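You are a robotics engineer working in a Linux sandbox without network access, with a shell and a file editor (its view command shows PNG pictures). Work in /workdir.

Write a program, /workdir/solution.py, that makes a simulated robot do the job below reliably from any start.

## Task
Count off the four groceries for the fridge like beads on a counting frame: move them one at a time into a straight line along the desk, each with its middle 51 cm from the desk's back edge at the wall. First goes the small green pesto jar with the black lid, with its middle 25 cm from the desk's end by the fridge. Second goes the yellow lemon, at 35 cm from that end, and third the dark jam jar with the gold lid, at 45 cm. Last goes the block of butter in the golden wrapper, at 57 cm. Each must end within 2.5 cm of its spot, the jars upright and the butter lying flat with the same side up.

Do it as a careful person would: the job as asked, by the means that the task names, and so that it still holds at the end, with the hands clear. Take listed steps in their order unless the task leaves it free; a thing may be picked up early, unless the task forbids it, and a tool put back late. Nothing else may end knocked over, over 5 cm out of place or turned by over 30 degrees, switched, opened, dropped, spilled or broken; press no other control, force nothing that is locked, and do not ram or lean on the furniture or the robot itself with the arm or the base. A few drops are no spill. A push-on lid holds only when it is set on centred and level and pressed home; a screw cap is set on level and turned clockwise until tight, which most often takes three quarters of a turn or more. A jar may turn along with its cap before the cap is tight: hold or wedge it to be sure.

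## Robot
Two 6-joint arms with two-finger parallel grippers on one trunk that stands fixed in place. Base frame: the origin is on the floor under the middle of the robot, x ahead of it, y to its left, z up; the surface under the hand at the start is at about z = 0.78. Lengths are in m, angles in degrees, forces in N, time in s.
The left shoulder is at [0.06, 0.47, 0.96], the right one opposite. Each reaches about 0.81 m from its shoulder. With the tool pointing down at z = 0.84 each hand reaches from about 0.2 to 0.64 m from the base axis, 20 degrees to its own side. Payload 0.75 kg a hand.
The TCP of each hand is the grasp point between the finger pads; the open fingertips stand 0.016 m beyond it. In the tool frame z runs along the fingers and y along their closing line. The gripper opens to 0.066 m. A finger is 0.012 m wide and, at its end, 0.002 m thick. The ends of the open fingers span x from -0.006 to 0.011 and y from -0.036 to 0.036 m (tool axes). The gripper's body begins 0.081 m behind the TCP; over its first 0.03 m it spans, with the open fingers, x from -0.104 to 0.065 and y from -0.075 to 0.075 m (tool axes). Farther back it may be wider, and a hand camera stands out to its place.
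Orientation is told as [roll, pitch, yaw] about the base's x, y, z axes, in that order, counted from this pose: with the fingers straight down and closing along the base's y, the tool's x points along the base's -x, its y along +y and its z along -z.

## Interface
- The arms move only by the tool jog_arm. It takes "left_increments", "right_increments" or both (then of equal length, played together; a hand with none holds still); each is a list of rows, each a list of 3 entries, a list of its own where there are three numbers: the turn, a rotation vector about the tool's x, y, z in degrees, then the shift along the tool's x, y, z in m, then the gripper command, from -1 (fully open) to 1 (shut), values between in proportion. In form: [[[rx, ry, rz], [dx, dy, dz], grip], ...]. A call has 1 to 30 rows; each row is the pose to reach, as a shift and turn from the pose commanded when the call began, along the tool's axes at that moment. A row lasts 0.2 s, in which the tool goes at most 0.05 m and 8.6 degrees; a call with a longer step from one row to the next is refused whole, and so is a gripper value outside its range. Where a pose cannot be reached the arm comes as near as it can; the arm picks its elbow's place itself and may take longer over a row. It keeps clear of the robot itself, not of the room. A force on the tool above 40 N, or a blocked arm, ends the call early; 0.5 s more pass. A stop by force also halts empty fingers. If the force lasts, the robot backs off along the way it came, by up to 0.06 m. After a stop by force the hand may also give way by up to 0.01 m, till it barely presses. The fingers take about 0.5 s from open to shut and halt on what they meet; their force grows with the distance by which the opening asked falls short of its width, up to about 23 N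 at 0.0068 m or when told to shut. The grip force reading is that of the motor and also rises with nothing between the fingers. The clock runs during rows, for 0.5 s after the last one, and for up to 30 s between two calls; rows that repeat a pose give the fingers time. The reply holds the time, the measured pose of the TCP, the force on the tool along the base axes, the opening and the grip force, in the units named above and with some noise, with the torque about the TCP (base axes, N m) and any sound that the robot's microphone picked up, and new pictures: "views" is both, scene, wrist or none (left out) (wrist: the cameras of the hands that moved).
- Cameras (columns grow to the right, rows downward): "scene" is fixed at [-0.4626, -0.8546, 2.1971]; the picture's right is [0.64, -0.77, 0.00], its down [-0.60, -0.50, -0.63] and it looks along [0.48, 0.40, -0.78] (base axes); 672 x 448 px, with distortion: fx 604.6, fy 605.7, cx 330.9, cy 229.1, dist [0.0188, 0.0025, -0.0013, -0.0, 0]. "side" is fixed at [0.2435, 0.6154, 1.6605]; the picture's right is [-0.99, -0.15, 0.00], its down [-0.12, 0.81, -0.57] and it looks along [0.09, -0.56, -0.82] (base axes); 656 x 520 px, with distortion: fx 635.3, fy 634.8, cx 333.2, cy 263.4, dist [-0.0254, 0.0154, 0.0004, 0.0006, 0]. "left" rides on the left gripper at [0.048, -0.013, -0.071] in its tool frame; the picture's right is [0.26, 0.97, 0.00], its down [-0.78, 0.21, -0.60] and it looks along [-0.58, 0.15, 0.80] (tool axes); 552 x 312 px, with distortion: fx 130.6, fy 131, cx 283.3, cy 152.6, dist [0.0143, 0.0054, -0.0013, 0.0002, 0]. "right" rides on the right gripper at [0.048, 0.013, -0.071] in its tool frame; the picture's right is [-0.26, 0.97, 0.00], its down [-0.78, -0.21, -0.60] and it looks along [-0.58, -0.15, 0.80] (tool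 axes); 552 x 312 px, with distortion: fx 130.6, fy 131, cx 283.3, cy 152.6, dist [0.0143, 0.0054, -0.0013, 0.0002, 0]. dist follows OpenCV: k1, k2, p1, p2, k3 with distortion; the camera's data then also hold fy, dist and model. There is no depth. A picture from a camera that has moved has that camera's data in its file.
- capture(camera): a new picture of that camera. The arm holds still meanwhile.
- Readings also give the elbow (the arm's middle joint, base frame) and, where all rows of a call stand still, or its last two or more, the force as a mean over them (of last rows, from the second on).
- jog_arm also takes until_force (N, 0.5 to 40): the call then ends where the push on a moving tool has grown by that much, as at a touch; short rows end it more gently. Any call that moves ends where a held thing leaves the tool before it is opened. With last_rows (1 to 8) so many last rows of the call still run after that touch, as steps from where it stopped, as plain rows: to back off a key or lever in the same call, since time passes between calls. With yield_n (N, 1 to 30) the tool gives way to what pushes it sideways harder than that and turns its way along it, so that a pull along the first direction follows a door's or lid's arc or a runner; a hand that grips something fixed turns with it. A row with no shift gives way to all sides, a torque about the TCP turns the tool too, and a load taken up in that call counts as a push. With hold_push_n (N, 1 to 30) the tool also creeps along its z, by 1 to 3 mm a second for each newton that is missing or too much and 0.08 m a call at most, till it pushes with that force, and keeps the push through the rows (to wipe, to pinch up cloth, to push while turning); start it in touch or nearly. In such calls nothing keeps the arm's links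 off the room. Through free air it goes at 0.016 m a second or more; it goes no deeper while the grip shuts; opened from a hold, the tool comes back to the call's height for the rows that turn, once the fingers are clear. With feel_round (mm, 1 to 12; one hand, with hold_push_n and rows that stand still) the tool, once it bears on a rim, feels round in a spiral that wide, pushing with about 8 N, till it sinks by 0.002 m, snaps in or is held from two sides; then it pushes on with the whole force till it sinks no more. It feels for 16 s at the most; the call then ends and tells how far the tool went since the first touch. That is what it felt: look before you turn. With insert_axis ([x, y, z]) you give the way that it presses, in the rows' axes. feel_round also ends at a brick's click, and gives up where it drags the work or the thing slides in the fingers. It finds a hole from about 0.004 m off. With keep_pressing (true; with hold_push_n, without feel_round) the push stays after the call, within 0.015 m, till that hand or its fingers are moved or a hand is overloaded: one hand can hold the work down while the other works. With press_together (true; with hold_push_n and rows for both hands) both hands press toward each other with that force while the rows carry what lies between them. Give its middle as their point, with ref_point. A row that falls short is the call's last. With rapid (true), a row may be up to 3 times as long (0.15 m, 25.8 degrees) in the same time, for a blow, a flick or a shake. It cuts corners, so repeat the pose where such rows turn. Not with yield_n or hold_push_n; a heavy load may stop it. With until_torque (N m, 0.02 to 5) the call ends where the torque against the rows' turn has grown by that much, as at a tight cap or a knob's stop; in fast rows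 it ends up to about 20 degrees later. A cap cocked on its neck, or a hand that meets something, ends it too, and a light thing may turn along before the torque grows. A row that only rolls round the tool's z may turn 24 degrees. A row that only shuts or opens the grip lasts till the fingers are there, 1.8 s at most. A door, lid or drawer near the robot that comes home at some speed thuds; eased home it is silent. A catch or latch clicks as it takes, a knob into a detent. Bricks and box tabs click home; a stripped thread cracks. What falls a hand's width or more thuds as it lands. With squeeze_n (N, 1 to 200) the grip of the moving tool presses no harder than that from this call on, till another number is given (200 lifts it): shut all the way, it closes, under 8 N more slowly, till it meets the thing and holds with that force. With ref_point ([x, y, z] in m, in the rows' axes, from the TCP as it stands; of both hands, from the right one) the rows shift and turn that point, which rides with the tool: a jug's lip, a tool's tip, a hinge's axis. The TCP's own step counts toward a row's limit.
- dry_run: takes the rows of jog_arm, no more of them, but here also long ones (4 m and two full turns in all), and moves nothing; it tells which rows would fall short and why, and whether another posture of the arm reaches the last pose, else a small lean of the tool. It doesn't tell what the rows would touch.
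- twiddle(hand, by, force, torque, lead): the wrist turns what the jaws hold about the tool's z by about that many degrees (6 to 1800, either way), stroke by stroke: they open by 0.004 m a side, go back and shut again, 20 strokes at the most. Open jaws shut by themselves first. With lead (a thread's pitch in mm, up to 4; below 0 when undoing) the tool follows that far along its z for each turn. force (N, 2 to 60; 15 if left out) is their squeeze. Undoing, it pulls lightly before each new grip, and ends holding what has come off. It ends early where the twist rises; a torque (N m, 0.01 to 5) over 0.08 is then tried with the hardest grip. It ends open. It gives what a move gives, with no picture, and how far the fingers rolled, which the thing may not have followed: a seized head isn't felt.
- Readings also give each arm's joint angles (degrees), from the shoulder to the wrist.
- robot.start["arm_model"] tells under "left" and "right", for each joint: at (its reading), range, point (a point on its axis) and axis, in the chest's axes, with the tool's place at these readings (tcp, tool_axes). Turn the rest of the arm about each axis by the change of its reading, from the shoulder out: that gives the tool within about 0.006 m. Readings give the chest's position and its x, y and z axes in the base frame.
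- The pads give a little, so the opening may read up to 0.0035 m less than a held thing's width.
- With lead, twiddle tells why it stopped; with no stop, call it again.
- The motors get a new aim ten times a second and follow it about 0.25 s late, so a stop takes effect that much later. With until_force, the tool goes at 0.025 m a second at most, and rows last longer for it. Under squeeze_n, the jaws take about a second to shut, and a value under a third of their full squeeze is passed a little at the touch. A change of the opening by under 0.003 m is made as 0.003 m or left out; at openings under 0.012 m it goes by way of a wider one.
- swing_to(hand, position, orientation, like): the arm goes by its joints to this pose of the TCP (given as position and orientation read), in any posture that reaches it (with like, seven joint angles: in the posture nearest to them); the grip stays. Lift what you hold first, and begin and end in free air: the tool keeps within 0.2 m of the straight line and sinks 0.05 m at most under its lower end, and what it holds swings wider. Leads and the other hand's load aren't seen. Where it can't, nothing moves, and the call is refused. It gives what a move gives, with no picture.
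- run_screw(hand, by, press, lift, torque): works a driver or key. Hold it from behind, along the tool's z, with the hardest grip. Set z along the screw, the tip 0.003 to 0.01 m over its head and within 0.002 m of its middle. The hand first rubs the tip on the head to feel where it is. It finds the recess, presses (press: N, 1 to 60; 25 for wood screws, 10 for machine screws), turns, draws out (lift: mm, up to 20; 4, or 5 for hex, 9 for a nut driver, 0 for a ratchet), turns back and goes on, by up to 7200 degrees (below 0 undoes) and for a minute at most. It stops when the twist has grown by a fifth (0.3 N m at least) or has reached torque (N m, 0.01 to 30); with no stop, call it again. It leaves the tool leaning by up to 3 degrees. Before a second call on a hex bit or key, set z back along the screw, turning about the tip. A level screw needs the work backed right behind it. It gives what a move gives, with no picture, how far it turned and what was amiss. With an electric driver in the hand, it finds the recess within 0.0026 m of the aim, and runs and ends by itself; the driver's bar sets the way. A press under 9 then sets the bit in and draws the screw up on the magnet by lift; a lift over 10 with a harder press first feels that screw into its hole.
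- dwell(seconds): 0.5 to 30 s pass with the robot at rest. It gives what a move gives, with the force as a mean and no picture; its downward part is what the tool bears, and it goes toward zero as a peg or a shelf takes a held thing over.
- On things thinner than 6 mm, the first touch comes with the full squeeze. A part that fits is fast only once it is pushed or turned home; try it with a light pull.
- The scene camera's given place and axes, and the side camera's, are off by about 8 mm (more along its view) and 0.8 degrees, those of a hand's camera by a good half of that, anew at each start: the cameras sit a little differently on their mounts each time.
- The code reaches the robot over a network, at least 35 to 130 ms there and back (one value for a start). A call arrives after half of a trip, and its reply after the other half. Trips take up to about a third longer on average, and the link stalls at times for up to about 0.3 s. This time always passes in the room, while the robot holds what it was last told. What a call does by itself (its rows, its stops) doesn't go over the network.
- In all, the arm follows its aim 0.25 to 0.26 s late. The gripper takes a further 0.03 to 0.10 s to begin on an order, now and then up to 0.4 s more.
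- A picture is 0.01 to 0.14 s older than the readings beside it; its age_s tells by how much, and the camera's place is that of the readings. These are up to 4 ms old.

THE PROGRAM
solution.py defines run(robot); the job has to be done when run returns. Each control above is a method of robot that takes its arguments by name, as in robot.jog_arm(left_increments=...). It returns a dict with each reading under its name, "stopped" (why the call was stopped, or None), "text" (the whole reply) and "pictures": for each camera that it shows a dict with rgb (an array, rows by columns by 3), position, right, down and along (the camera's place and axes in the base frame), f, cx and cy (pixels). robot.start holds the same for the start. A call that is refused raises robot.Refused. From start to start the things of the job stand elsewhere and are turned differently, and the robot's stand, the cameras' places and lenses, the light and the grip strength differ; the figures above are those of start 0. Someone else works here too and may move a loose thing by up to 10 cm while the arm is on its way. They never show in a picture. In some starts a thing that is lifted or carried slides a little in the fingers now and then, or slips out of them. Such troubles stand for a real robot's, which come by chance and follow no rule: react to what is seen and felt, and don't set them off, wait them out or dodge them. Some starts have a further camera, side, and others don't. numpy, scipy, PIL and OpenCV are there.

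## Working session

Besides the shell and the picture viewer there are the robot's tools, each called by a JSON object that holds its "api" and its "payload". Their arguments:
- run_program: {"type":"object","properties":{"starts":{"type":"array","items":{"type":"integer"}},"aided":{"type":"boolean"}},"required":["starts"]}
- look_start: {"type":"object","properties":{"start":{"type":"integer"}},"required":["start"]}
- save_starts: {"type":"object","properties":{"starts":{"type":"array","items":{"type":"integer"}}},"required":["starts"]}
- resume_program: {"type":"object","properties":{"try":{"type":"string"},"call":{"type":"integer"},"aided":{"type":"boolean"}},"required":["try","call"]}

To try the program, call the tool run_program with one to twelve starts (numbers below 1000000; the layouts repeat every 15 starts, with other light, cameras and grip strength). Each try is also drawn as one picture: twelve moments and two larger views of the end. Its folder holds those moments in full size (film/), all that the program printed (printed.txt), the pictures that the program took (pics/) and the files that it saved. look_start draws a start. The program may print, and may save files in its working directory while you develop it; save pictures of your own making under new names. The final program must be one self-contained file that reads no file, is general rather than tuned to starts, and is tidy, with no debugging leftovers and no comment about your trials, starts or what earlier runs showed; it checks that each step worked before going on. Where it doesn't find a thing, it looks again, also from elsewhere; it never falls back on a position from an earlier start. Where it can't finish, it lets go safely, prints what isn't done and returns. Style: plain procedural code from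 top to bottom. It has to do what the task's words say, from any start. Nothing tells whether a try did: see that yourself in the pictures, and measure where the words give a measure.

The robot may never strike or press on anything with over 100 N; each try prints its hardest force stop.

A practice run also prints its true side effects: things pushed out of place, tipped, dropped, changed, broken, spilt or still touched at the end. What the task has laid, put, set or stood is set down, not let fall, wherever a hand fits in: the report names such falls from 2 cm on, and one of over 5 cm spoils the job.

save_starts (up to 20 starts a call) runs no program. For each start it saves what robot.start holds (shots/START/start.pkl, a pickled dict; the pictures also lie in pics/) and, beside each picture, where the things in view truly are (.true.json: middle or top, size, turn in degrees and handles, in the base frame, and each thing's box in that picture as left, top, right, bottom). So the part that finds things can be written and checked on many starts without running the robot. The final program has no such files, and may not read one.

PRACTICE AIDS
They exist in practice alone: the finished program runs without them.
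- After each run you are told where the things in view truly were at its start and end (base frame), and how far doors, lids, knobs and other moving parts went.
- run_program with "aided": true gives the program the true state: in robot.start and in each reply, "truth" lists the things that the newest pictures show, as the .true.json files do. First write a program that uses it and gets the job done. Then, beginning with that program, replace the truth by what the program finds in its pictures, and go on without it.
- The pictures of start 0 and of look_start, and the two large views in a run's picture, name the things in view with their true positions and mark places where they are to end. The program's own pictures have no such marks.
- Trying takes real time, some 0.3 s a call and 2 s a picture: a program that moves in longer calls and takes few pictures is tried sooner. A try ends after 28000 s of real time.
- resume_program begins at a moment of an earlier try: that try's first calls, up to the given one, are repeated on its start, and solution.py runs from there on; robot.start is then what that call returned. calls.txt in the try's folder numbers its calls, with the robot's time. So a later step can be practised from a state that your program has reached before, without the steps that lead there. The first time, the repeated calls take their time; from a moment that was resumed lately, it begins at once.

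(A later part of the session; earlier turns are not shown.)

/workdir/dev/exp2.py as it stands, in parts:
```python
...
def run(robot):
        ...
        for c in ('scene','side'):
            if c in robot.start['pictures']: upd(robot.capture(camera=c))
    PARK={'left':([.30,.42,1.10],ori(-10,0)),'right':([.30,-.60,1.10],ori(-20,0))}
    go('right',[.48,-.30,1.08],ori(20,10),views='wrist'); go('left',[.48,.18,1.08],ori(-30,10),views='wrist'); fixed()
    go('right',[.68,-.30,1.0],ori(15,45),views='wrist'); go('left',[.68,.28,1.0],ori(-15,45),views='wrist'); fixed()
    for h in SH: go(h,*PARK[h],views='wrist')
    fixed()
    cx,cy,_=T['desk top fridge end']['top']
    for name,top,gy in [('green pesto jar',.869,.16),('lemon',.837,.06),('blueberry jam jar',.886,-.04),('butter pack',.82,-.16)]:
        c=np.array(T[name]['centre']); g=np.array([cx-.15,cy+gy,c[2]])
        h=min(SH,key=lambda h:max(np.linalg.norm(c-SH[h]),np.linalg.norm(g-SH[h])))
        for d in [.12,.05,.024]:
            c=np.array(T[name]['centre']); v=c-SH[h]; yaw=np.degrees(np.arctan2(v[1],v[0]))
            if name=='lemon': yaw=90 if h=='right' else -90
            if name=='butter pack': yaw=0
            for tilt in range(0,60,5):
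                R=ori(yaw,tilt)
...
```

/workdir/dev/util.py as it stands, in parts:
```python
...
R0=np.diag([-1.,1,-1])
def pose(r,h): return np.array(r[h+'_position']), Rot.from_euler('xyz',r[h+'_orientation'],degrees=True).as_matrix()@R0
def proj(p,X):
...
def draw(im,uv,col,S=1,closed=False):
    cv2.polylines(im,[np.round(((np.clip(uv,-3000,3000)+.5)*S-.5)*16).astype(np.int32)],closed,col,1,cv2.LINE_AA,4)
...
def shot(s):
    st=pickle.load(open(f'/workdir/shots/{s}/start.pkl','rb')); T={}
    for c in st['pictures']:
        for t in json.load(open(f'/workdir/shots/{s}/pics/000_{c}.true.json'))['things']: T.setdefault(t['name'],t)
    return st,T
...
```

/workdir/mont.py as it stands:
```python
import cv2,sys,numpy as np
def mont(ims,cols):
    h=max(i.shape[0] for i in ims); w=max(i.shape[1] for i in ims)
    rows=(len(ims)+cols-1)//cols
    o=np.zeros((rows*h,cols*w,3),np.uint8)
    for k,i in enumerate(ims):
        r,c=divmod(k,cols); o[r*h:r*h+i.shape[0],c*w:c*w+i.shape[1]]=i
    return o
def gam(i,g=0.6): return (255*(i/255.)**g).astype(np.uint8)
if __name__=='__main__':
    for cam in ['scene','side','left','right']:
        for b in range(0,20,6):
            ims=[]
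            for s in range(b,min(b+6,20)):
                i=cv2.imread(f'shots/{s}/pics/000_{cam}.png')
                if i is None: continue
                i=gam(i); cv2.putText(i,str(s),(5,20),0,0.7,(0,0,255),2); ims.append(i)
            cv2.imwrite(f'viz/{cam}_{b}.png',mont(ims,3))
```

View /workdir/viz/a.png

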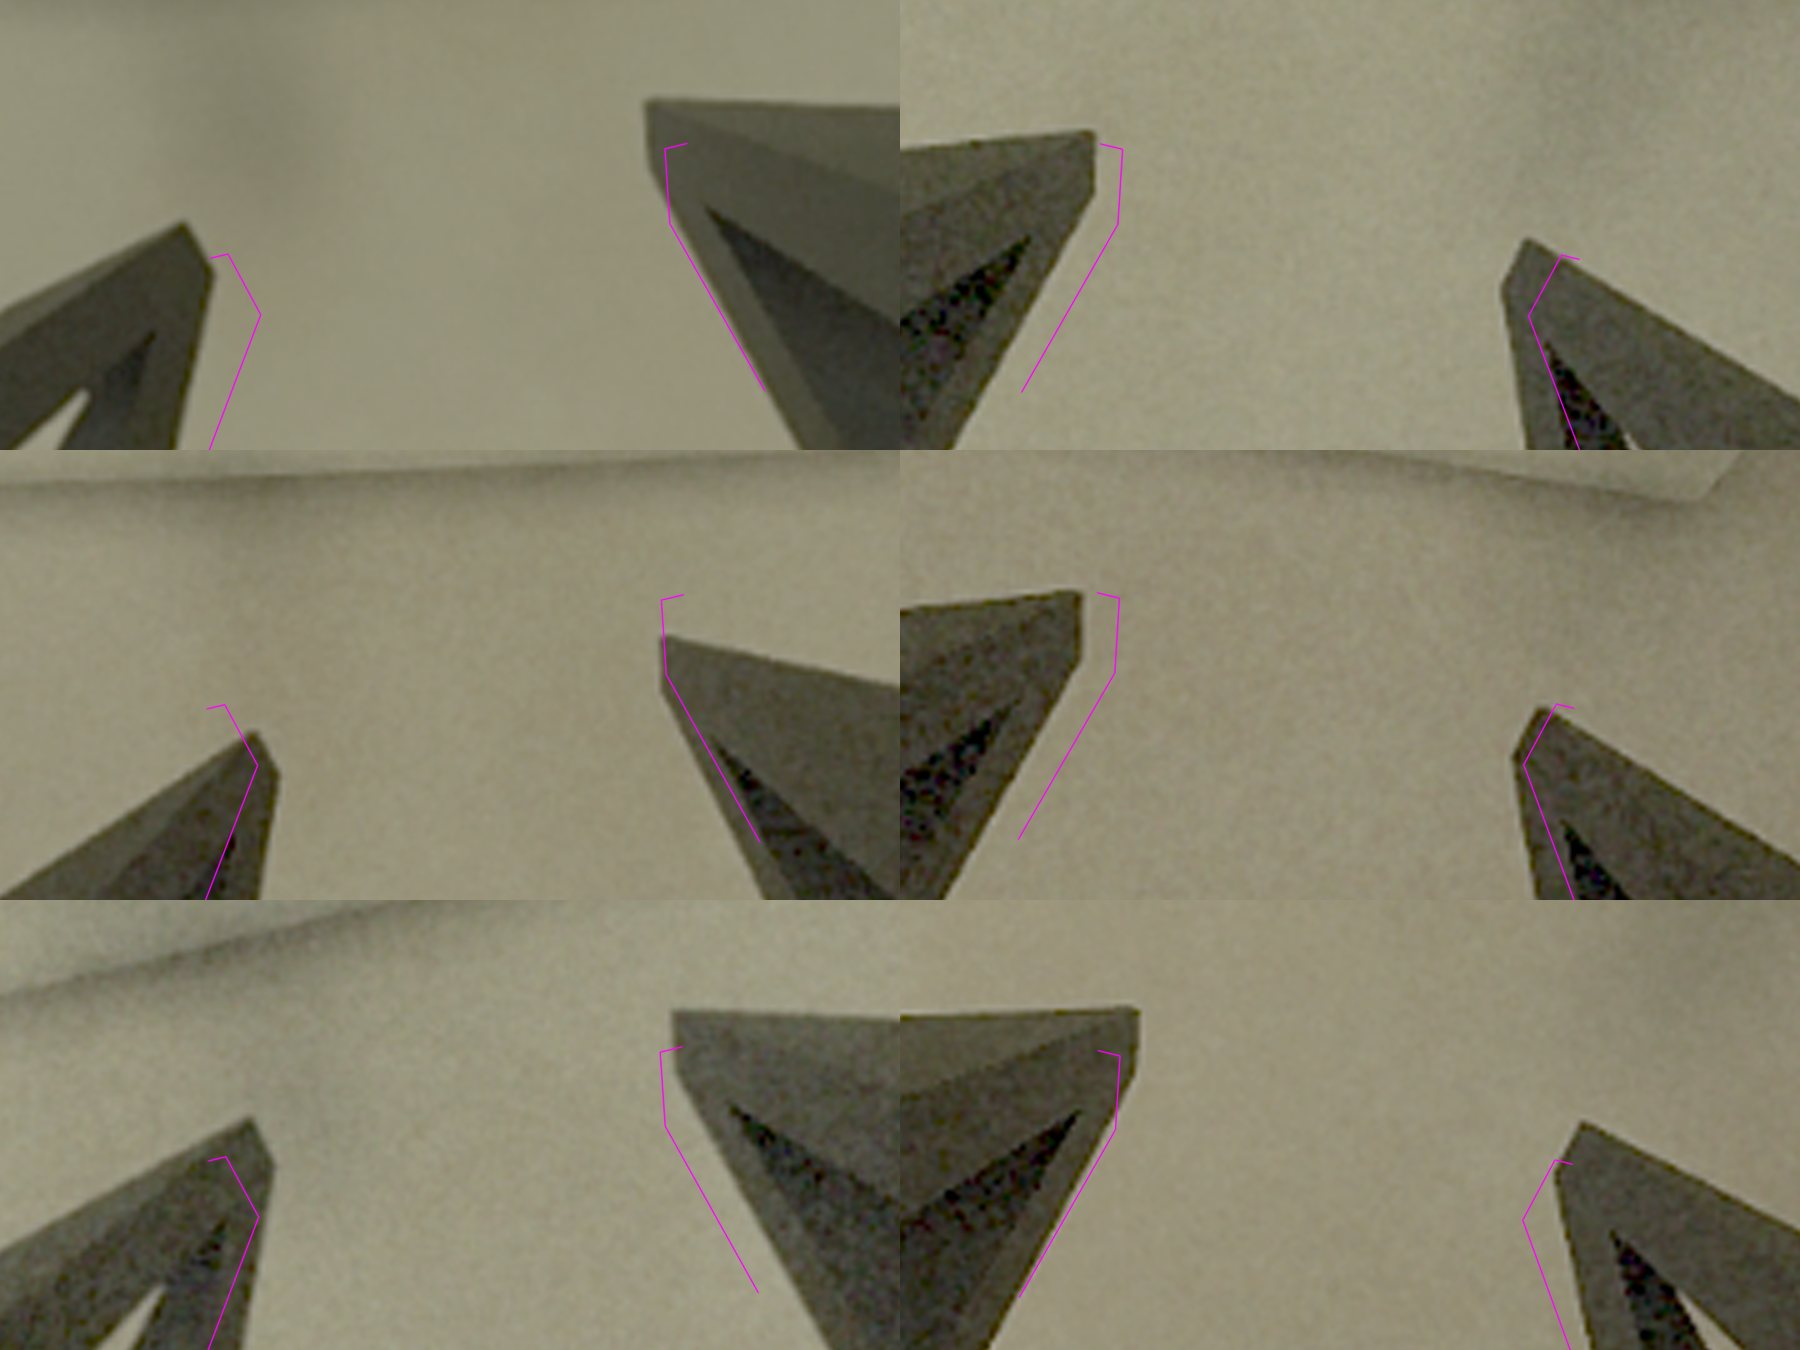

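```bash
cd /workdir/dev; cat > p1_model.py <<'E'
"""Line up the pesto jar, the lemon, the jam jar and the butter along the desk.

The program keeps one estimate, STATE, of the desk's corner, the groceries and the errors of
the cameras and hands, and fits it to outlines in the pictures. Each grocery is then taken under
the hand camera, carried round the others, set down and measured before the next one is begun.
"""
import cv2
import numpy as np
from scipy.spatial.transform import Rotation

DESK_Z = 0.78
FROM_BACK = 0.51
FROM_END = {"pesto jar": 0.25, "lemon": 0.35, "jam jar": 0.45, "butter": 0.57}
HANDS = ("left", "right")
SHOULDER = {"left": np.array([0.06, 0.47, 0.96]), "right": np.array([0.06, -0.47, 0.96])}
TOOL_DOWN = np.diag([-1.0, 1.0, -1.0])
UP = np.array([0.0, 0.0, 1.0])
STAND_FRONT, STAND_TOP = 0.18, 0.835


def ring(radius, z, count=36):
    angle = np.linspace(0, 2 * np.pi, count, endpoint=False)
    return np.c_[radius * np.cos(angle), radius * np.sin(angle), np.full(count, z)]


# The part of each grocery that is outlined in pictures, with z counted from the desk top.
SHAPE = {
    "pesto jar": np.r_[ring(0.0255, 0.076), ring(0.0255, 0.089)],
    "lemon": np.concatenate([ring(np.cos(a), np.sin(a), 24) for a in np.linspace(-1.4, 1.4, 11)])
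    * [0.040, 0.0285, 0.0285] + [0, 0, 0.0285],
    "jam jar": np.r_[ring(0.0305, 0.092), ring(0.0305, 0.106)],
    "butter": np.array([[x, y, z] for x in (-0.05, 0.05) for y in (-0.031, 0.031) for z in (0, 0.04)]),
}
ROUND = ("pesto jar", "jam jar")

# Outline of an open finger as its hand's camera sees it, in tool axes: inner edge, tip, outer edge.
FINGER = np.array([[-0.010, 0.034, -0.025], [-0.005, 0.034, 0.016], [0.005, 0.034, 0.016],
                   [0.012, 0.050, -0.015]])

STATE = {}  # name -> current values
PRIOR = {}  # name -> (expected values, their spread)


# ---------------------------------------------------------------- geometry and estimation

def turn(vector):
    return cv2.Rodrigues(np.asarray(vector, float))[0]


def declare(name, values, spread):
    STATE[name] = np.array(values, float)
    PRIOR[name] = (np.array(values, float), np.array(spread, float))


def read_pose(reading, hand):
    rotation = Rotation.from_euler("xyz", reading[hand + "_orientation"], degrees=True)
    return np.array(reading[hand + "_position"]), rotation.as_matrix() @ TOOL_DOWN


def true_hand(view):
    """The pose of the hand that took this picture, corrected by its estimated error."""
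    error = STATE[view["error"]]
    return view["tcp"] + error[:3], turn(error[3:]) @ view["tool"]


def camera_pose(view):
    """The camera's corrected place and axes (rows: right, down, along)."""
    error = STATE[view["camera"]]
    place, axes = view["place"] + error[:3] @ view["axes"], turn(error[3:]) @ view["axes"]
    if view["camera"] not in HANDS:
        return place, axes
    tcp, tool = true_hand(view)
    return tcp + tool @ place, axes @ tool.T


def project(view, points):
    """Pixels of base-frame points; those behind the camera land far outside the picture."""
    place, axes = camera_pose(view)
    local = (points - place) @ axes.T
    depth = np.maximum(local[..., 2], 1e-3)
    x, y = np.clip(local[..., 0] / depth, -6, 6), np.clip(local[..., 1] / depth, -6, 6)
    k1, k2, p1, p2, k3 = view["dist"]
    r = x * x + y * y
    scale = 1 + r * (k1 + r * (k2 + r * k3))
    return np.stack([x * scale + 2 * p1 * x * y + p2 * (r + 2 * x * x),
                     y * scale + 2 * p2 * x * y + p1 * (r + 2 * y * y)], -1) * view["f"] + view["centre"]


def on_desk(pose, points):
    """Base-frame places of points of a thing whose pose on the desk is (x, y, yaw)."""
    return points @ turn(UP * pose[2]).T + [pose[0], pose[1], DESK_Z + STATE["height"][0]]


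def placed(view, name, points):
    if name != "fingers":
        return on_desk(STATE[name], points)
    tcp, tool = true_hand(view)
    return points @ tool.T + tcp


def misfit(match):
    """How far, in pixels, the model's outline lies from the edges found for it."""
    pixels = project(match["view"], placed(match["view"], match["name"], match["points"]))
    return ((pixels - match["edges"]) * match["normals"]).sum(1)


def solve(matches, free, rounds=6):
    """Adjust the named parts of STATE to the matches and their priors, discounting outliers."""
    ends = np.cumsum([len(STATE[name]) for name in free])
    slots = {name: np.arange(end - len(STATE[name]), end) for name, end in zip(free, ends)}
    for _ in range(rounds):
        stiffness = np.concatenate([PRIOR[name][1] ** -2.0 for name in free])
        normal = np.diag(stiffness)
        pull = stiffness * np.concatenate([PRIOR[name][0] - STATE[name] for name in free])
        for match in matches:
            view = match["view"]
            names = [n for n in (view["camera"], view.get("error"), match["name"], "height") if n in slots]
            if not names:
                continue
            error, slopes = misfit(match), []
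            for name in names:
                for i in range(len(STATE[name])):
                    STATE[name][i] += 1e-5
                    slopes.append((misfit(match) - error) / 1e-5)
                    STATE[name][i] -= 1e-5
            slopes, index = np.array(slopes), np.concatenate([slots[name] for name in names])
            width = max(0.7, 1.5 * np.median(abs(error)))
            weight = min(1, 12 / len(error)) / width ** 2 / (1 + (error / width) ** 2) * 2
            normal[np.ix_(index, index)] += (slopes * weight) @ slopes.T
            pull[index] -= (slopes * weight) @ error
        step = np.linalg.solve(normal, pull)
        for name in free:
            STATE[name] = STATE[name] + step[slots[name]]
E
cat > p2_vision.py <<'E'


# ---------------------------------------------------------------- pictures

def sample(image, pixels, outside=0.0):
    flat = np.clip(pixels, -100, 5000).reshape(-1, 2).astype(np.float32)
    count = len(flat)
    grid = np.resize(flat, (count // 1024 + 1, 1024, 2))
    values = cv2.remap(image, grid, None, cv2.INTER_LINEAR, borderValue=(outside,) * 4)
    return values.reshape(-1, *image.shape[2:])[:count].reshape(pixels.shape[:-1] + image.shape[2:])


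def ramp(values, low, high):
    return np.clip((values - low) / (high - low), 0, 1)


def robot_mask(view, reading):
    """1 where the picture is free of the robot's arms, fingers and stand, else 0."""
    free = np.ones(view["size"], np.uint8)
    place, axes = camera_pose(view)
    parts = []
    for hand in HANDS:
        tcp, tool = read_pose(reading, hand)
        if hand == view["camera"]:
            for side in (-1, 1):
                outline = project(view, placed(view, "fingers", FINGER * [1, side, 1]))
                far = [tip + 40 * (base - tip) for base, tip in (outline[[3, 2]], outline[[0, 1]])]
                corners = np.array([outline[1], outline[2], *far]).round().astype(np.int32)
                cv2.fillPoly(free, [corners], 0)
                cv2.polylines(free, [corners], True, 0, 7)
            continue
        elbow, wrist = np.array(reading[hand + "_elbow"]), tcp - 0.2 * tool[:, 2]
        for a, b in ((SHOULDER[hand] - 0.1 * UP, SHOULDER[hand]), (SHOULDER[hand], elbow), (elbow, wrist)):
            parts.append(np.concatenate([end + ring(0.055, z, 8) for end in (a, b) for z in (-0.04, 0.04)]))
        for half_x, half_y, levels in (((-0.02, 0.02), 0.06, (0.025, -0.09)), ((-0.13, 0.07), 0.035, (-0.06, -0.2)),
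                                       ((-0.05, 0.05), 0.085, (-0.06, -0.13))):
            parts.append(np.array([[x, y, z] for x in half_x for y in (-half_y, half_y) for z in levels]) @ tool.T + tcp)
    for y in np.arange(-0.6, 0.6, 0.1):
        parts.append(np.array([[x, y + dy, z] for x in (0.0, STAND_FRONT + 0.005) for dy in (0, 0.1)
                               for z in (STAND_TOP - 0.03, STAND_TOP)]))
    for part in parts:
        part = part[(part - place) @ axes[2] > 0.03]
        if len(part) > 2:
            cv2.fillConvexPoly(free, cv2.convexHull(project(view, part).round().astype(np.int32)), 0)
    return free.astype(np.float32)


def make_view(reading, camera):
    """A picture with its camera's data and its colours, taken relative to the desk's colour."""
    picture = reading["pictures"][camera]
    view = {"camera": camera, "size": picture["rgb"].shape[:2], "dist": picture.get("dist", np.zeros(5)),
            "f": np.array([picture["f"], picture.get("fy", picture["f"])]),
            "centre": np.array([picture["cx"], picture["cy"]]), "place": np.array(picture["position"]),
            "axes": np.array([picture["right"], picture["down"], picture["along"]])}
    if camera in HANDS:
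        view["tcp"], view["tool"] = read_pose(reading, camera)
        view["place"] = (view["place"] - view["tcp"]) @ view["tool"]
        view["axes"] = view["axes"] @ view["tool"]
        view["error"] = f"hand error {len(STATE)}"
        declare(view["error"], np.zeros(6), [0.006] * 3 + [0.05] * 3)
    if camera not in STATE:
        scale = 0.6 if camera in HANDS else 1.0
        declare(camera, np.zeros(6), scale * np.array([0.006, 0.006, 0.01, 0.009, 0.009, 0.009]))
    view["free"] = robot_mask(view, reading)
    rgb = cv2.GaussianBlur(picture["rgb"].astype(np.float32), (0, 0), 0.8)
    x, y = np.meshgrid(np.arange(0.22, 0.85, 0.01), np.arange(-0.5, 0.3, 0.01))
    pixels = project(view, np.stack([x, y, np.full_like(x, DESK_Z)], -1).reshape(-1, 3))
    pixels = np.unique(pixels.round(), axis=0)
    colours = sample(rgb, pixels)[sample(view["free"], pixels) > 0.99]
    if len(colours) < 50:
        colours = rgb.reshape(-1, 3)
    brightness = colours.sum(1)
    rgb /= np.maximum(np.median(colours[brightness >= 0.6 * np.percentile(brightness, 80)], 0), 1)
    red, green, blue = cv2.split(rgb)
    view["light"] = (red + green) / 2
    view["gold"] = view["light"] - blue
    view["dark"] = -np.minimum(green, 0.6)
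    yellow = ramp(view["gold"] / (view["light"] + 0.1), 0.2, 0.4) * ramp(red - green, -0.02, 0.04)
    vivid = ramp(view["gold"] - blue, 0.5, 0.8)
    view["green"] = ramp(green - np.maximum(red, blue), 0.01, 0.05) * ramp(green, 0.75, 0.6)
    black = ramp(view["light"], 0.4, 0.2) * (1 - view["green"])
    view["colour"] = {"pesto jar": black, "lemon": yellow, "jam jar": yellow, "butter": yellow}
    view["vivid"] = vivid
    return view


def find_edges(view, name, points, normals, channel, reach, least):
    """Match model points to the steepest fall of a channel along their outward normals."""
    steps = np.arange(-reach - 1, reach + 1.1, 0.5)
    pixels = project(view, placed(view, name, points))
    probes = pixels[:, None] + steps[:, None] * normals[:, None]
    along = normals[:, None, ::-1] * [1, -1]
    profile = sum(sample(view[channel], probes + side * along) for side in (-1, 0, 1)) / 3
    fall = profile[:, :-2] - profile[:, 2:]
    best = 1 + (fall[:, 1:-1] / (1 + 0.5 * (steps[2:-2] / reach) ** 2)).argmax(1)
    before, peak, after = (fall[np.arange(len(fall)), best + i] for i in (-1, 0, 1))
    shift = steps[best + 1] + 0.25 * np.clip((after - before) / np.maximum(2 * peak - before - after, 1e-6), -1, 1)
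    edges = pixels + shift[:, None] * normals
    free = np.ones_like(view["free"]) if name == "fingers" else view["free"]
    seen = np.min([sample(free, edges + side * normals) for side in (-2, 0, 2)], 0) > 0.99
    good = seen & (peak > least) & (peak >= np.maximum(before, after))
    return {"view": view, "name": name, "points": points[good], "normals": normals[good], "edges": edges[good],
            "seen": seen.sum(), "total": len(points)}


def along_lines(view, name, starts, ends, shares, inside):
    """Points on model lines and their picture normals, facing away from the inside point(s)."""
    points = starts + shares[:, None] * (ends - starts)
    pixels, ahead, inner = (project(view, placed(view, name, p)) for p in
                            (points, points + 0.01 * (ends - starts), points + 0.05 * (inside - points)))
    normals = (ahead - pixels)[:, ::-1] * [1, -1]
    normals /= np.maximum(np.linalg.norm(normals, axis=1, keepdims=True), 1e-9)
    return points, normals * np.sign(((pixels - inner) * normals).sum(1))[:, None]


def match_thing(view, name, reach):
    shape = SHAPE[name]
    place, axes = camera_pose(view)
    local = (placed(view, name, shape) - place) @ axes.T
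    flat = local[:, :2] / np.maximum(local[:, 2:], 1e-3)
    hull = shape[cv2.convexHull((flat * 1e3).astype(np.float32), returnPoints=False)[:, 0]]
    hull = np.r_[hull, hull[:1]]
    length = np.r_[0, np.cumsum(np.linalg.norm(np.diff(hull, axis=0), axis=1))]
    spots = np.interp((np.arange(60) + 0.5) / 60 * length[-1], length, np.arange(len(hull)))
    side = spots.astype(int)
    points, normals = along_lines(view, name, hull[side], hull[side + 1], spots - side, shape.mean(0))
    return find_edges(view, name, points, normals, "dark" if name == "pesto jar" else "gold", reach, 0.035)


def match_fingers(view, reach):
    side = np.repeat([0, 1, 2], [14, 6, 14])
    shares = np.concatenate([np.linspace(0.05, 0.95, 14), np.linspace(0.25, 0.75, 6), np.linspace(0.08, 0.95, 14)])
    both = []
    for finger in (FINGER * [1, -1, 1], FINGER):
        both.append(along_lines(view, "fingers", finger[side], finger[side + 1], shares, finger.mean(0)))
    points, normals = (np.concatenate(part) for part in zip(*both))
    return find_edges(view, "fingers", points, -normals, "light", reach, 0.06)


def share_fitting(match, tolerance=1.0):
    """The share of the visible outline that lies on edges."""
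    return (abs(misfit(match)) < tolerance).sum() / max(match["seen"], 1)


def calibrate_hand_camera(view):
    """Find how the camera sits on its hand from the outline of the open fingers."""
    for reach in (14, 10, 6, 3, 2):
        match = match_fingers(view, reach)
        if len(match["points"]) < 10:
            return None
        solve([match], [view["camera"]], 3)
    return match if share_fitting(match) > 0.75 else None


def search(view, name, near, radius, step=0.006):
    """The pose within radius of near at which the picture's colours best show the thing, and its score."""
    x, y = np.meshgrid(*[np.arange(-radius, radius + 1e-6, step)] * 2)
    spots = np.c_[x.ravel(), y.ravel()][np.hypot(x, y).ravel() <= radius] + near[:2]
    shape, colour = SHAPE[name], view["colour"][name]
    shape = shape[::1 + len(shape) // 30 // 2 * 2]
    middles = project(view, np.c_[spots, np.full(len(spots), DESK_Z + shape[:, 2].mean())])
    keep = (sample(cv2.blur(colour * view["free"], (9, 9)), middles) > 0.1) & (spots[:, 0] > STAND_FRONT)
    spots, middles = spots[keep], middles[keep][:, None]
    best = (0.0, None)
    if not len(spots):
        return best
    for yaw in [0.0] if name in ROUND else np.arange(0, np.pi, np.pi / 12):
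        pixels = project(view, on_desk([0, 0, yaw], shape) + np.c_[spots, np.zeros(len(spots))][:, None]) - middles
        rim = np.take_along_axis(pixels, (pixels @ ring(1, 0, 12)[:, :2].T).argmax(1)[..., None], 1)
        rim = np.concatenate([rim, (rim + np.roll(rim, 1, 1)) / 2], 1)
        inner = middles + np.concatenate([0.45 * rim, 0.85 * rim], 1)
        outer = middles + 1.25 * rim
        seen_in, seen_out = sample(view["free"], inner), sample(view["free"], outer)

        def mean(image, pixels, seen):
            return (sample(image, pixels) * seen).sum(1) / np.maximum(seen.sum(1), 1)

        score = mean(colour, inner, seen_in) - mean(colour, outer, seen_out)
        if name == "pesto jar":
            body = middles + np.concatenate([1.1 * rim, 1.4 * rim, 1.8 * rim], 1)
            score *= 0.5 + 0.5 * ramp(mean(view["green"], body, sample(view["free"], body)), 0, 0.05)
        else:
            vivid = mean(view["vivid"], inner, seen_in)
            score *= 0.4 + 0.6 * (ramp(vivid, 0.15, 0.5) if name == "lemon" else ramp(vivid, 0.6, 0.25))
        score *= ramp(seen_out.mean(1), 0.2, 0.7)
        if score.max() > best[0]:
            best = (float(score.max()), np.r_[spots[score.argmax()], yaw])
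    return best


def fit_thing(view, name, guess):
    """Edges that outline a thing in one picture, from a rough pose; None if it does not fit. STATE is kept."""
    saved, prior = dict(STATE), dict(PRIOR)
    declare(name, guess, [0.02, 0.02, 0.001 if name in ROUND else 0.5])
    free = [name] + ([view["error"]] if "error" in view else [])
    size = 0.03 * view["f"][0] / np.linalg.norm(placed(view, name, SHAPE[name]).mean(0) - camera_pose(view)[0])
    for share in (0.35, 0.25, 0.15, 0.05):
        match = match_thing(view, name, max(2.0, round(share * size)))
        if len(match["points"]) < 15:
            match = None
            break
        solve([match], free, 3)
    if match:
        match["pose"], match["quality"] = STATE[name], share_fitting(match, max(1.0, size / 30))
    for table, old in ((STATE, saved), (PRIOR, prior)):
        table.clear()
        table.update(old)
    return match if match and match["quality"] > 0.6 and match["seen"] >= 24 else None


def fit_desk_edge(view, axis, near, reach):
    """Edges on the desk's back edge (axis 0) or end (axis 1), sought within reach of the corner near.

    The edge is the first straight fall in brightness on the way out from the middle of the desk.
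    """
    out, along = np.eye(3)[axis], -np.eye(3)[1 - axis]
    spots = np.linspace(0.03, 0.8 if axis == 0 else 0.62, 70)
    corner = np.r_[near[:2], DESK_Z]
    offsets, slopes = np.arange(-reach, reach, 0.002), np.arange(-0.14, 0.141, 0.005)
    scores = np.zeros((len(slopes), len(offsets)))
    line = corner + spots[:, None] * along
    visible = sample(view["free"], project(view, line)) > 0.5
    pivot = spots[visible].mean() if visible.any() else spots.mean()
    wide = np.arange(-reach - 0.12, reach + 0.12, 0.002)
    grid = line + wide[:, None, None] * out
    pixels = project(view, grid)
    normals = (project(view, grid + 0.001 * along) - pixels)[..., ::-1] * [1, -1]
    normals *= np.sign(((project(view, grid + 0.001 * out) - pixels) * normals).sum(-1, keepdims=True))
    normals /= np.maximum(np.linalg.norm(normals, axis=-1, keepdims=True), 1e-9)
    inner, outer = (sample(view["light"], pixels + side * normals) for side in (-1.3, 1.3))
    seen = np.min([sample(view["free"], pixels + side * normals) for side in (-3, 3)], 0) > 0.99
    seen &= inner > 0.45
    fall = np.clip((inner - outer) / np.maximum(inner, 0.45), -0.1, 0.12) * seen
    for i, slope in enumerate(slopes):
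        rows = np.rint((offsets[:, None] + slope * (spots - pivot) - wide[0]) / 0.002).astype(int)
        columns = np.arange(len(spots))
        scores[i] = fall[rows, columns].sum(1) / np.maximum(seen[rows, columns].sum(1), 18)
    profile = scores.max(0)
    if profile.max() < 0.035:
        return None
    first = np.argmax(profile > max(0.035, 0.6 * profile.max()))
    column = first + profile[first:first + 8].argmax()
    slope = slopes[scores[:, column].argmax()]
    found = line + (offsets[column] + slope * (spots - pivot))[:, None] * out
    saved = STATE["desk"]
    STATE["desk"] = np.r_[found[0, :2] - spots[0] * (along + slope * out)[:2], np.arctan(slope) * (1 - 2 * axis)]
    ends = np.tile(along, (len(spots), 1))
    points, normals = along_lines(view, "desk", 0 * ends, ends, spots, along * 0.3 - out * 0.3)
    match = find_edges(view, "desk", points, normals, "light", 2.5, 0.012)
    match["axis"], match["offset"] = axis, near[axis] + offsets[column]
    match["quality"], match["score"] = share_fitting(match, 1.5), profile[column]
    STATE["desk"] = saved
    return match if len(match["points"]) >= 12 and match["quality"] > 0.6 else None
E
cat > lib.py <<'E'
import glob as _g
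for _f in sorted(_g.glob('/workdir/dev/p[0-9]_*.py')): exec(compile(open(_f).read(),_f,'exec'))
import util as U, pickle, time
np.set_printoptions(precision=2,suppress=True,linewidth=200)
def reset():
    STATE.clear(); PRIOR.clear(); declare('height',[0],[0.003])
E
cat > fing.py <<'E'
from lib import *
from scipy.optimize import least_squares
V=[]
for s in range(40):
    reset(); st,_=U.shot(s)
    for h in HANDS:
        v=make_view(st,h); v['camera0']=h
        if s<3: print(h,v['place']*1e3)
        V.append((v,dict(STATE),dict(PRIOR)))
def setup(k):
    v,S,P=V[k]; STATE.clear(); STATE.update(S); PRIOR.clear(); PRIOR.update(P); return v
def unpack(p):
    F=FINGER; F[0,0]=p[0]; F[1,0]=p[1]; F[2,0]=p[2]; F[3,0]=p[3]; F[:2,1]=p[4]; F[2,1]=p[5]; F[3,1]=p[6]; F[1:3,2]=p[7]
p=np.array([-.010,-.005,.005,.012,.034,.034,.05,.016])
for it in range(4):
    unpack(p); H=np.eye(8)*1e2; g=np.zeros(8); D=[]; Q=[]; H[7,7]+=1e9*0
    for k in range(len(V)):
        v=setup(k); STATE[v['camera']]=np.zeros(6)
        for reach in (14,10,6,3,2):
            m=match_fingers(v,reach); solve([m],[v['camera']],3)
        q=share_fitting(m); Q.append(q); 
        if q<.6: continue
        d=STATE[v['camera']].copy(); D.append(d)
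        base=FINGER.copy(); pts=m['points'].copy(); A=np.abs(pts*[0,1,0])+pts*[1,0,1]; W=np.zeros((len(pts),4))
        for i,a in enumerate(A):
            best=None
            for j in range(3):
                e=base[j+1]-base[j]; t=(a-base[j])@e/(e@e); dist=np.linalg.norm(base[j]+t*e-a)
                if best is None or dist<best[0]: best=(dist,j,t)
            W[i,best[1]]=1-best[2]; W[i,best[1]+1]=best[2]
        sg=np.c_[np.ones(len(pts)),np.sign(pts[:,1]),np.ones(len(pts))]
        def res(x):
            unpack(x[:8]); m['points']=W@FINGER*sg; STATE[v['camera']]=x[8:]; return misfit(m)
        x=np.r_[p,d]; r=res(x); J=np.array([(res(x+1e-6*e)-r)/1e-6 for e in np.eye(14)]); unpack(p)
        w=1/.3**2/(1+(r/.4)**2)*.3; N=(J*w)@J.T; b=-(J*w)@r; sp=PRIOR[v['camera']][1]**-2; N[8:,8:]+=np.diag(sp); b[8:]-=sp*d
        K=N[:8,8:]@np.linalg.inv(N[8:,8:]); H+=N[:8,:8]-K@N[8:,:8]; g+=b[:8]-K@b[8:]
    p=p+np.linalg.solve(H,g); D=np.array(D)
    print(p*1e3,'sd',np.sqrt(np.diag(np.linalg.inv(H)))*1e3); print(len(D),np.percentile(Q,[0,10,50]),'mean',D.mean(0)*1e3,'sd',D.std(0)*1e3,'rms',np.median(abs(r)))
E
time python3 fing.py
```

```text
left [ 48.67 -12.43 -70.32]
right [ 48.22  12.86 -70.22]
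left [ 47.79 -12.65 -70.12]
right [ 47.82  12.93 -70.35]
left [ 47.74 -13.31 -69.64]
right [ 48.02  12.38 -70.31]
[-2.1   2.18 12.21 17.35 30.   29.54 38.25  8.89] sd [2.13 1.77 1.45 0.88 1.14 1.15 2.81 3.  ]
67 [0.31 0.57 0.66] mean [-0.45  3.25 -2.12  1.55  0.26 -0.25] sd [2.76 2.72 5.4  0.8  2.06 3.3 ] rms 0.25770495162429297
[-0.81  3.36 13.31 18.18 29.46 28.92 37.44  7.22] sd [1.92 1.59 1.27 0.76 1.04 1.02 2.03 2.71]
78 [0.35 0.69 0.78] mean [-0.13  0.71  0.89 -1.23  0.1  -0.25] sd [2.75 2.43 4.74 0.8  1.09 4.65] rms 0.1948437230519918
[-0.93  3.39 13.4  18.19 29.4  28.78 37.38  6.92] sd [1.92 1.58 1.26 0.75 1.03 1.01 2.06 2.68]
79 [0.41 0.69 0.79] mean [-0.11  0.33  0.63 -0.74  0.15 -0.38] sd [2.87 2.38 4.72 0.75 1.07 4.82] rms 0.2162782581405389
[-1.34  3.24 13.34 18.2  29.51 28.8  37.38  7.07] sd [1.94 1.59 1.26 0.75 1.03 1.01 2.08 2.68]
79 [0.49 0.71 0.81] mean [-0.12  0.35  0.65 -0.64  0.09 -0.39] sd [2.89 2.38 4.71 0.72 1.16 4.81] rms 0.23401635840036586
real	0m5.985s
user	0m5.408s
sys	0m0.606s
```

```bash
cd /workdir/dev; sed -i 's/H\[7,7\]+=1e9\*0/H[7,7]+=1e12/; s/p=np.array(\[-.010,-.005,.005,.012,.034,.034,.05,.016\])/p=np.array([-.007,-.002,.009,.015,.033,.033,.044,.016])/' fing.py; cat >> fing.py <<'E'
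ims=[]
for k in range(6):
    v=setup(k+8); STATE[v['camera']]=np.zeros(6)
    for reach in (14,10,6,3,2):
        m=match_fingers(v,reach); solve([m],[v['camera']],3)
    im=U.bgr(U.shot((k+8)//2)[0]['pictures'][v['camera']],3)
    for sg in (-1,1): U.draw(im,project(v,placed(v,'fingers',FINGER*[1,sg,1])),(0,0,255),3)
    for e in m['edges']: cv2.circle(im,tuple(((e+.5)*3).astype(int)),2,(0,255,0),-1)
    ims.append(im[80*3:230*3,160*3:410*3]); print(len(m['edges']),m['seen'],np.round(misfit(m),1))if k<2 else 0
cv2.imwrite('../viz/a.png',U.mont(ims[:4],2))
E
python3 fing.py | tail -14
```

```text
left [ 47.74 -13.31 -69.64]
right [ 48.02  12.38 -70.31]
[-6.21 -1.28  9.63 16.28 32.61 32.24 44.   16.  ] sd [0.5  0.49 0.47 0.5  0.23 0.23 0.53 0.  ]
76 [0.47 0.63 0.71] mean [-0.26  1.36 -0.54 -2.43  0.07 -0.27] sd [2.74 2.62 5.17 0.87 1.33 3.91] rms 0.247212197064632
[-6.63 -1.65  9.47 16.25 32.68 32.12 43.97 16.  ] sd [0.49 0.48 0.46 0.48 0.23 0.23 0.45 0.  ]
79 [0.31 0.68 0.76] mean [-0.19 -0.    0.37 -1.31  0.04 -0.22] sd [2.64 2.63 5.06 0.95 1.44 4.51] rms 0.163091436712788
[-6.94 -1.84  9.48 16.3  32.8  32.11 43.93 16.  ] sd [0.48 0.48 0.46 0.47 0.23 0.22 0.45 0.  ]
80 [0.62 0.69 0.77] mean [-0.23  0.01  0.68 -0.87  0.07 -0.38] sd [2.7  2.6  5.11 0.98 1.46 4.68] rms 0.209899536713189
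[-7.17 -1.97  9.48 16.29 32.86 32.1  43.98 16.  ] sd [0.48 0.48 0.46 0.47 0.23 0.22 0.44 0.  ]
80 [0.6  0.71 0.78] mean [-0.22 -0.    0.63 -0.8   0.1  -0.49] sd [2.7  2.59 5.15 0.96 1.49 4.79] rms 0.16382277160902325
51 68 [-0.2 -0.3 -0.1 -0.1 -0.1 -0.  -0.1 -0.   0.5  0.4  0.3  0.1  0.1 -0.2 -0.1 -0.1 -0.1 -0.1 -0.1 -0.1 -0.2 -0.1 -0.   0.   0.   0.2  1.8  1.2  0.6  0.4 -0.  -0.1 -0.4 -0.5  0.1  0.1 -0.  -0.2 -0.4
  0.  -0.1 -0.   0.   0.1 -0.   0.1  0.2  0.1  0.2  0.2  0. ]
52 68 [ 2.2  0.7  0.5  0.3 -0.1 -0.4 -1.  -0.  -0.1 -0.3 -0.4 -0.5 -0.  -0.1 -0.2 -0.1  0.  -0.1 -0.2 -0.1 -0.1 -0.2 -0.3 -0.2 -0.4 -0.8 -0.8 -0.6 -0.4 -0.3 -0.2 -0.   0.   0.2  0.3  0.5  0.5  0.8  1.
  0.9  0.8  0.6  0.5  0.1  0.2  0.4  0.4  0.4  0.4  0.4  0.1  0.1]
```

View /workdir/viz/a.png

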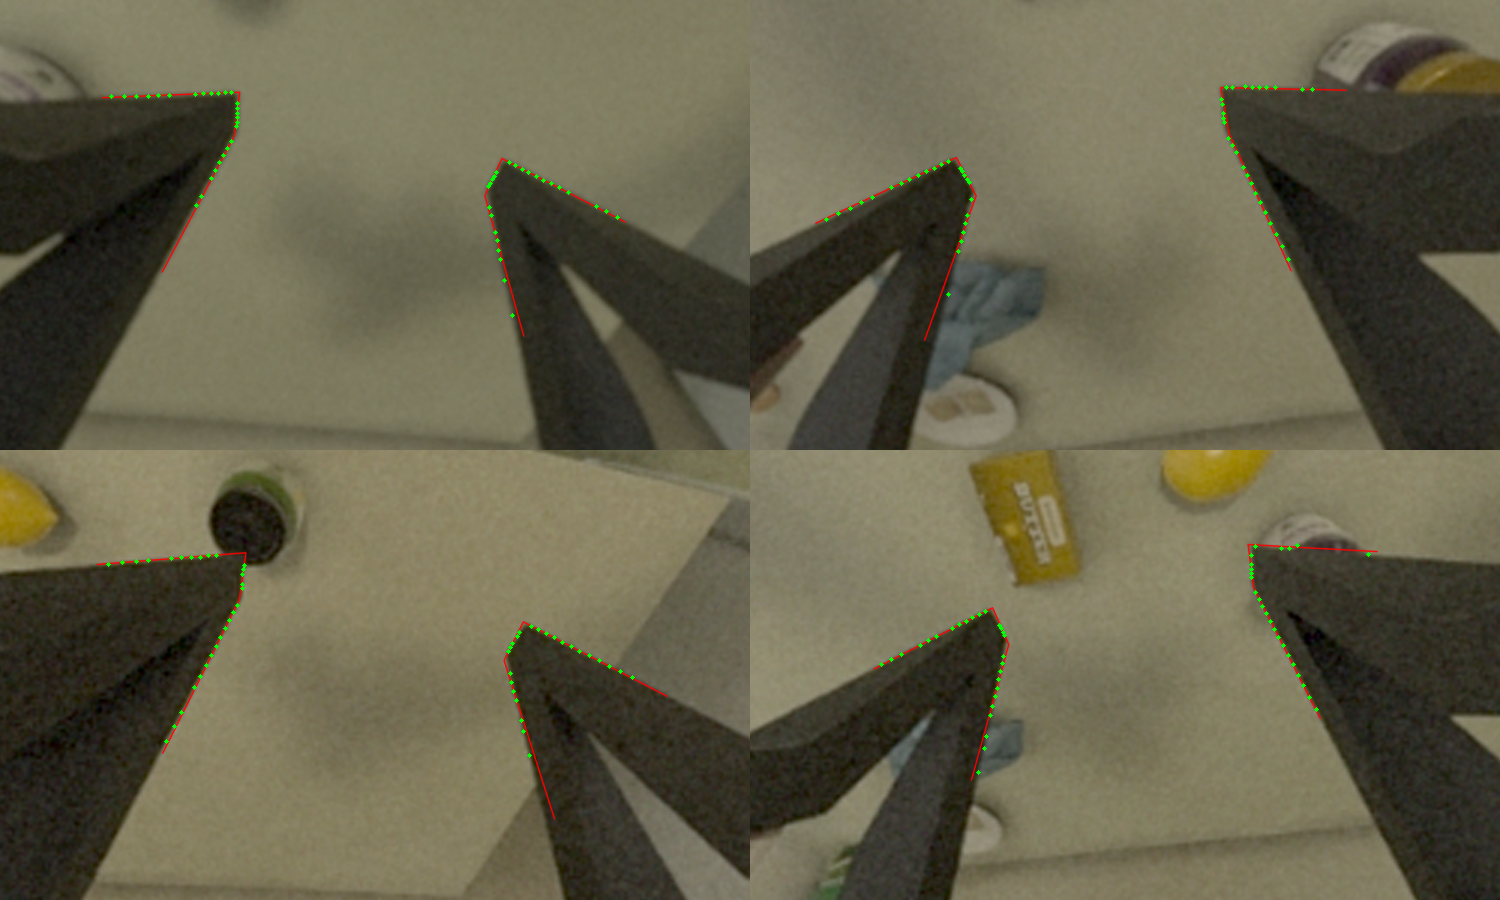

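```bash
cd /workdir/dev; python3 - <<'E'
s=open('fing.py').read()
s=s.replace("F[:2,1]=p[4]","F[1,1]=p[4]").replace("F[1:3,2]=p[7]","F[0,1]=p[7]").replace("; H[7,7]+=1e12","").replace("p=np.array([-.007,-.002,.009,.015,.033,.033,.044,.016])","p=np.array([-.009,-.002,.0095,.016,.033,.0325,.044,.033])").replace("range(4):\n    unpack","range(6):\n    unpack")
s=s[:s.index("ims=[]")]
open('fing.py','w').write(s)
E
python3 fing.py | tail -6
```

```text
[-14.51  -0.5    9.39  15.45  32.37  32.57  46.79  36.02] sd [0.51 0.48 0.46 0.48 0.23 0.23 0.49 0.24]
80 [0.74 0.81 0.9 ] mean [-0.22 -0.13  0.62 -0.33  0.03 -0.58] sd [2.73 2.69 5.25 0.81 0.83 3.82] rms 0.09530298628313691
[-14.52  -0.5    9.39  15.48  32.37  32.56  46.71  36.03] sd [0.51 0.48 0.46 0.48 0.23 0.23 0.49 0.24]
80 [0.72 0.79 0.91] mean [-0.22 -0.13  0.63 -0.32  0.04 -0.59] sd [2.73 2.69 5.25 0.81 0.84 3.82] rms 0.09817945244246902
[-14.52  -0.5    9.39  15.45  32.37  32.57  46.79  36.03] sd [0.51 0.48 0.46 0.48 0.23 0.23 0.49 0.24]
80 [0.74 0.81 0.9 ] mean [-0.22 -0.13  0.63 -0.29  0.04 -0.56] sd [2.73 2.69 5.26 0.81 0.84 3.85] rms 0.08020293873551851
```

```bash
cd /workdir/dev; python3 - <<'E'
s=open('p1_model.py').read()
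s=s.replace("""[[-0.010, 0.034, -0.025], [-0.005, 0.034, 0.016], [0.005, 0.034, 0.016],
                   [0.012, 0.050, -0.015]]""","""[[-0.0145, 0.036, -0.025], [-0.0005, 0.0324, 0.016], [0.0094, 0.0326, 0.016],
                   [0.0155, 0.0467, -0.015]]""")
open('p1_model.py','w').write(s)
s=open('p2_vision.py').read()
s=s.replace("scale = 0.6 if","scale = 0.55 if").replace("[0.006, 0.006, 0.01, 0.009, 0.009, 0.009]","[0.005, 0.005, 0.01, 0.009, 0.009, 0.009]")
s=s.replace("share_fitting(match) > 0.75","share_fitting(match) > 0.65")
open('p2_vision.py','w').write(s)
E
cat > p3_survey.py <<'E'


# ---------------------------------------------------------------- the desk and what stands on it

def locate(views, name, near, radius):
    """Matches for a thing in the pictures that agree on where it is, within radius of near."""
    hits = [search(view, name, near, radius, 0.006 if radius < 0.2 else 0.008) for view in views]
    hits = [(score, pose) for score, pose in hits if score > 0.4]
    if not hits:
        return []
    votes = [sum(score ** 2 for score, other in hits if np.linalg.norm(other[:2] - pose[:2]) < 0.06) for _, pose in hits]
    chosen = hits[np.argmax(votes)][1]
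    centre = np.median([pose for _, pose in hits if np.linalg.norm(pose[:2] - chosen[:2]) < 0.06], 0)
    matches = []
    for view in views:
        score, pose = search(view, name, centre, 0.06, 0.004)
        match = fit_thing(view, name, pose) if score > 0.4 else None
        if match:
            match["score"] = score
            matches.append(match)
    return matches


def adopt(name, matches):
    """Take a thing's pose from the best of its matches, turning the others' points to agree with it."""
    best = max(matches, key=lambda match: match["score"] * match["seen"])["pose"]
    declare(name, best, [0.1, 0.1, 0.001 if name in ROUND else 1.0])
    for match in matches:
        if np.cos(match["pose"][2] - best[2]) < 0:
            match["points"] = match["points"] * [-1, -1, 1]


def adjust(matches, free):
    """Solve, dropping one by one the matches that cannot be brought to agree with the rest."""
    matches = list(matches)
    solve(matches, free, 10)
    while matches:
        errors = [np.median(abs(misfit(match))) for match in matches]
        if max(errors) < 1.3:
            break
        del matches[np.argmax(errors)]
        solve(matches, free, 4)
    return matches


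def measure_desk(views, fingers):
    """Fit the desk's corner, the groceries and the cameras to the pictures; returns the matches used."""
    declare("desk", [0.9, 0.4, 0.0], [0.3, 0.3, 0.02])
    for axis in (0, 1):
        found = [fit_desk_edge(view, axis, STATE["desk"], 0.2) for view in views]
        if not any(found):
            return []
        STATE["desk"][axis] = np.median([match["offset"] for match in found if match])
    near, radius = {name: np.array([0.42, -0.15]) for name in SHAPE}, 0.55
    for reach in (0.08, 0.04):
        matches = [fit_desk_edge(view, axis, STATE["desk"], reach) for view in views for axis in (0, 1)]
        matches = fingers + [match for match in matches if match]
        for name in SHAPE:
            found = locate(views, name, near[name], radius if name not in STATE else 0.05)
            if found:
                adopt(name, found)
                near[name] = STATE[name]
            matches += found
        matches = adjust(matches, list(STATE))
    return matches
E
cat > ev1.py <<'E'
from lib import *
import sys
TN={'pesto jar':'green pesto jar','lemon':'lemon','jam jar':'blueberry jam jar','butter':'butter pack'}
def show(v,p,ms,S=1):
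    im=U.bgr(p,S); im[cv2.resize(v['free'],None,fx=S,fy=S)<.5]//=2
    for m in ms:
        if m['view'] is v:
            for e,r in zip(m['edges'],misfit(m)): cv2.circle(im,tuple(((e+.5)*S).astype(int)),1,(0,255,0) if abs(r)<1 else (0,0,255),-1)
    return im
def survey(s,side=True,use=range(13),pic=False):
    L=pickle.load(open(f'../runs/004_start{s}/log.pkl','rb')); reset(); t0=time.time()
    R=[(L[i][2],c) for i in use for c in L[i][2]['pictures'] if side or c!='side']
    fingers=[]
    for i,h in ((5,'right'),(6,'left')):
        m=calibrate_hand_camera(make_view(L[i][2],h)); fingers.append(m)
    V=[make_view(r,c) for r,c in R]
    ms=measure_desk(V,fingers); _,T=U.shot(s); cx,cy,_=T['desk top fridge end']['top']
    d=STATE['desk']; goal=on_desk(d,np.array([[-.51,-.4,0]]))[0,:2]-[cx-.15,cy+.01]
    print(s,'goal',goal*1e3,'yaw %.2f h %.1f'%(np.degrees(d[2]),STATE['height'][0]*1e3),*[((STATE[n][:2]-T[TN[n]]['centre'][:2])*1e3).round() if n in STATE else None for n in SHAPE],
      [sum(m['name']==n for m in ms) for n in list(SHAPE)+['desk']],'%.0fs'%(time.time()-t0))
    if pic: cv2.imwrite('../viz/a.png',U.mont([show(v,r['pictures'][c],ms) for v,(r,c) in zip(V,R)][:12],3))
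    return L,V,ms,T
if __name__=='__main__':
    for side in (True,False):
        for s in (1,2,3,4,7,8,11,13): survey(s,side,pic=(s==1 and not side))
E
time python3 ev1.py
```

```text
Traceback (most recent call last):
  File "/workdir/dev/ev1.py", line 25, in <module>
    for s in (1,2,3,4,7,8,11,13): survey(s,side,pic=(s==1 and not side))
                                  ~~~~~~^^^^^^^^^^^^^^^^^^^^^^^^^^^^^^^^
  File "/workdir/dev/ev1.py", line 16, in survey
    V=[make_view(r,c) for r,c in R]
       ~~~~~~~~~^^^^^
  File "/workdir/dev/p2_vision.py", line 64, in make_view
    view["free"] = robot_mask(view, reading)
                   ~~~~~~~~~~^^^^^^^^^^^^^^^
  File "/workdir/dev/p2_vision.py", line 23, in robot_mask
    tcp, tool = read_pose(reading, hand)
                ~~~~~~~~~^^^^^^^^^^^^^^^
  File "/workdir/dev/p1_model.py", line 56, in read_pose
    rotation = Rotation.from_euler("xyz", reading[hand + "_orientation"], degrees=True)
                                          ~~~~~~~^^^^^^^^^^^^^^^^^^^^^^^
KeyError: 'left_orientation'

real	0m0.449s
user	0m0.569s
sys	0m0.068s
```

```bash
cd /workdir/dev; python3 - <<'E'
import pickle
L=pickle.load(open('../runs/004_start1/log.pkl','rb'))
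print(L[3][0],{k:v for k,v in L[3][2].items() if k not in('pictures','truth')}, L[3][2]['pictures'].keys())
E
cat >> lib.py <<'E'
def load(path):
    L=pickle.load(open(f'/workdir/runs/{path}/log.pkl','rb')); last={}; out=[]
    for n,k,r in L:
        last={**last,**r}; out.append((n,k,last))
    return out
E
sed -i "s#L=pickle.load(open(f'../runs/004_start{s}/log.pkl','rb'))#L=load(f'004_start{s}')#" ev1.py; time python3 ev1.py
```

```text
capture {'stopped': None, 'text': 'taken', 'taken': ''} dict_keys(['scene'])
1 goal [-44.37   7.53] yaw -0.17 h -7.2 [-4. -0.] [-5. -6.] [ 2. -9.] [-5. -2.] [3, 5, 5, 1, 4] 3s
2 goal [-24.78  30.91] yaw -0.16 h -5.2 [-3. 16.] [-8. 16.] [-1. 11.] None [5, 4, 3, 0, 2] 3s
3 goal [-9.82 11.03] yaw -0.04 h -4.5 [-2.  6.] [-1.  4.] [1. 9.] [ 0. -0.] [6, 10, 1, 3, 1] 4s
4 goal [26.37  5.15] yaw -0.31 h -8.7 [12. -3.] [ 9. -5.] [16.  1.] [  7. -15.] [6, 6, 2, 7, 4] 4s
7 goal [86.24 14.11] yaw 0.33 h -6.4 [-8.  8.] [-4.  4.] [1. 2.] [-3. -2.] [4, 11, 8, 9, 2] 4s
8 goal [ 3.58 14.4 ] yaw 0.04 h -6.7 [-5.  9.] [-5.  4.] [0. 2.] [-2. -5.] [4, 7, 3, 5, 5] 4s
11 goal [2.76 3.82] yaw 0.41 h -7.4 [ 2. -7.] [ 4. -3.] [18. -5.] [ 10. -15.] [5, 8, 2, 2, 6] 5s
13 goal [-45.91  18.26] yaw -0.19 h -6.9 [ 3. 11.] [2. 9.] [ 8. 10.] [1. 6.] [11, 7, 3, 3, 1] 4s
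1 goal [  0. -20.] yaw 0.00 h -5.3 [ -5. -23.] [-11.   2.] [ 3. 10.] [-2. 10.] [2, 4, 2, 1, 0] 2s
2 goal [ 0. 80.] yaw 0.00 h 0.0 None None None None [0, 0, 0, 0, 0] 0s
3 goal [-13.07   1.79] yaw -0.06 h -4.0 [-1.  7.] [5. 7.] [ 7. 14.] [22. 16.] [2, 5, 1, 1, 2] 3s
4 goal [ 0. 80.] yaw 0.00 h 0.0 None None None None [0, 0, 0, 0, 0] 0s
7 goal [35.47 15.2 ] yaw 0.70 h -4.8 [-3. 13.] [1. 7.] [7. 4.] [1. 0.] [4, 7, 5, 4, 1] 3s
8 goal [-0.5   0.28] yaw -0.34 h -4.6 [ 2. 10.] [1. 7.] [16.  0.] [ 1. -4.] [3, 4, 1, 1, 2] 3s
11 goal [-50.  80.] yaw 0.00 h 0.0 None None None None [0, 0, 0, 0, 0] 0s
13 goal [ 0.27 14.11] yaw -0.09 h -4.9 [-4.  5.] [-6.  6.] [-2.  4.] [-8.  5.] [7, 3, 2, 1, 2] 3s
real	0m45.677s
user	0m45.337s
sys	0m0.288s
```

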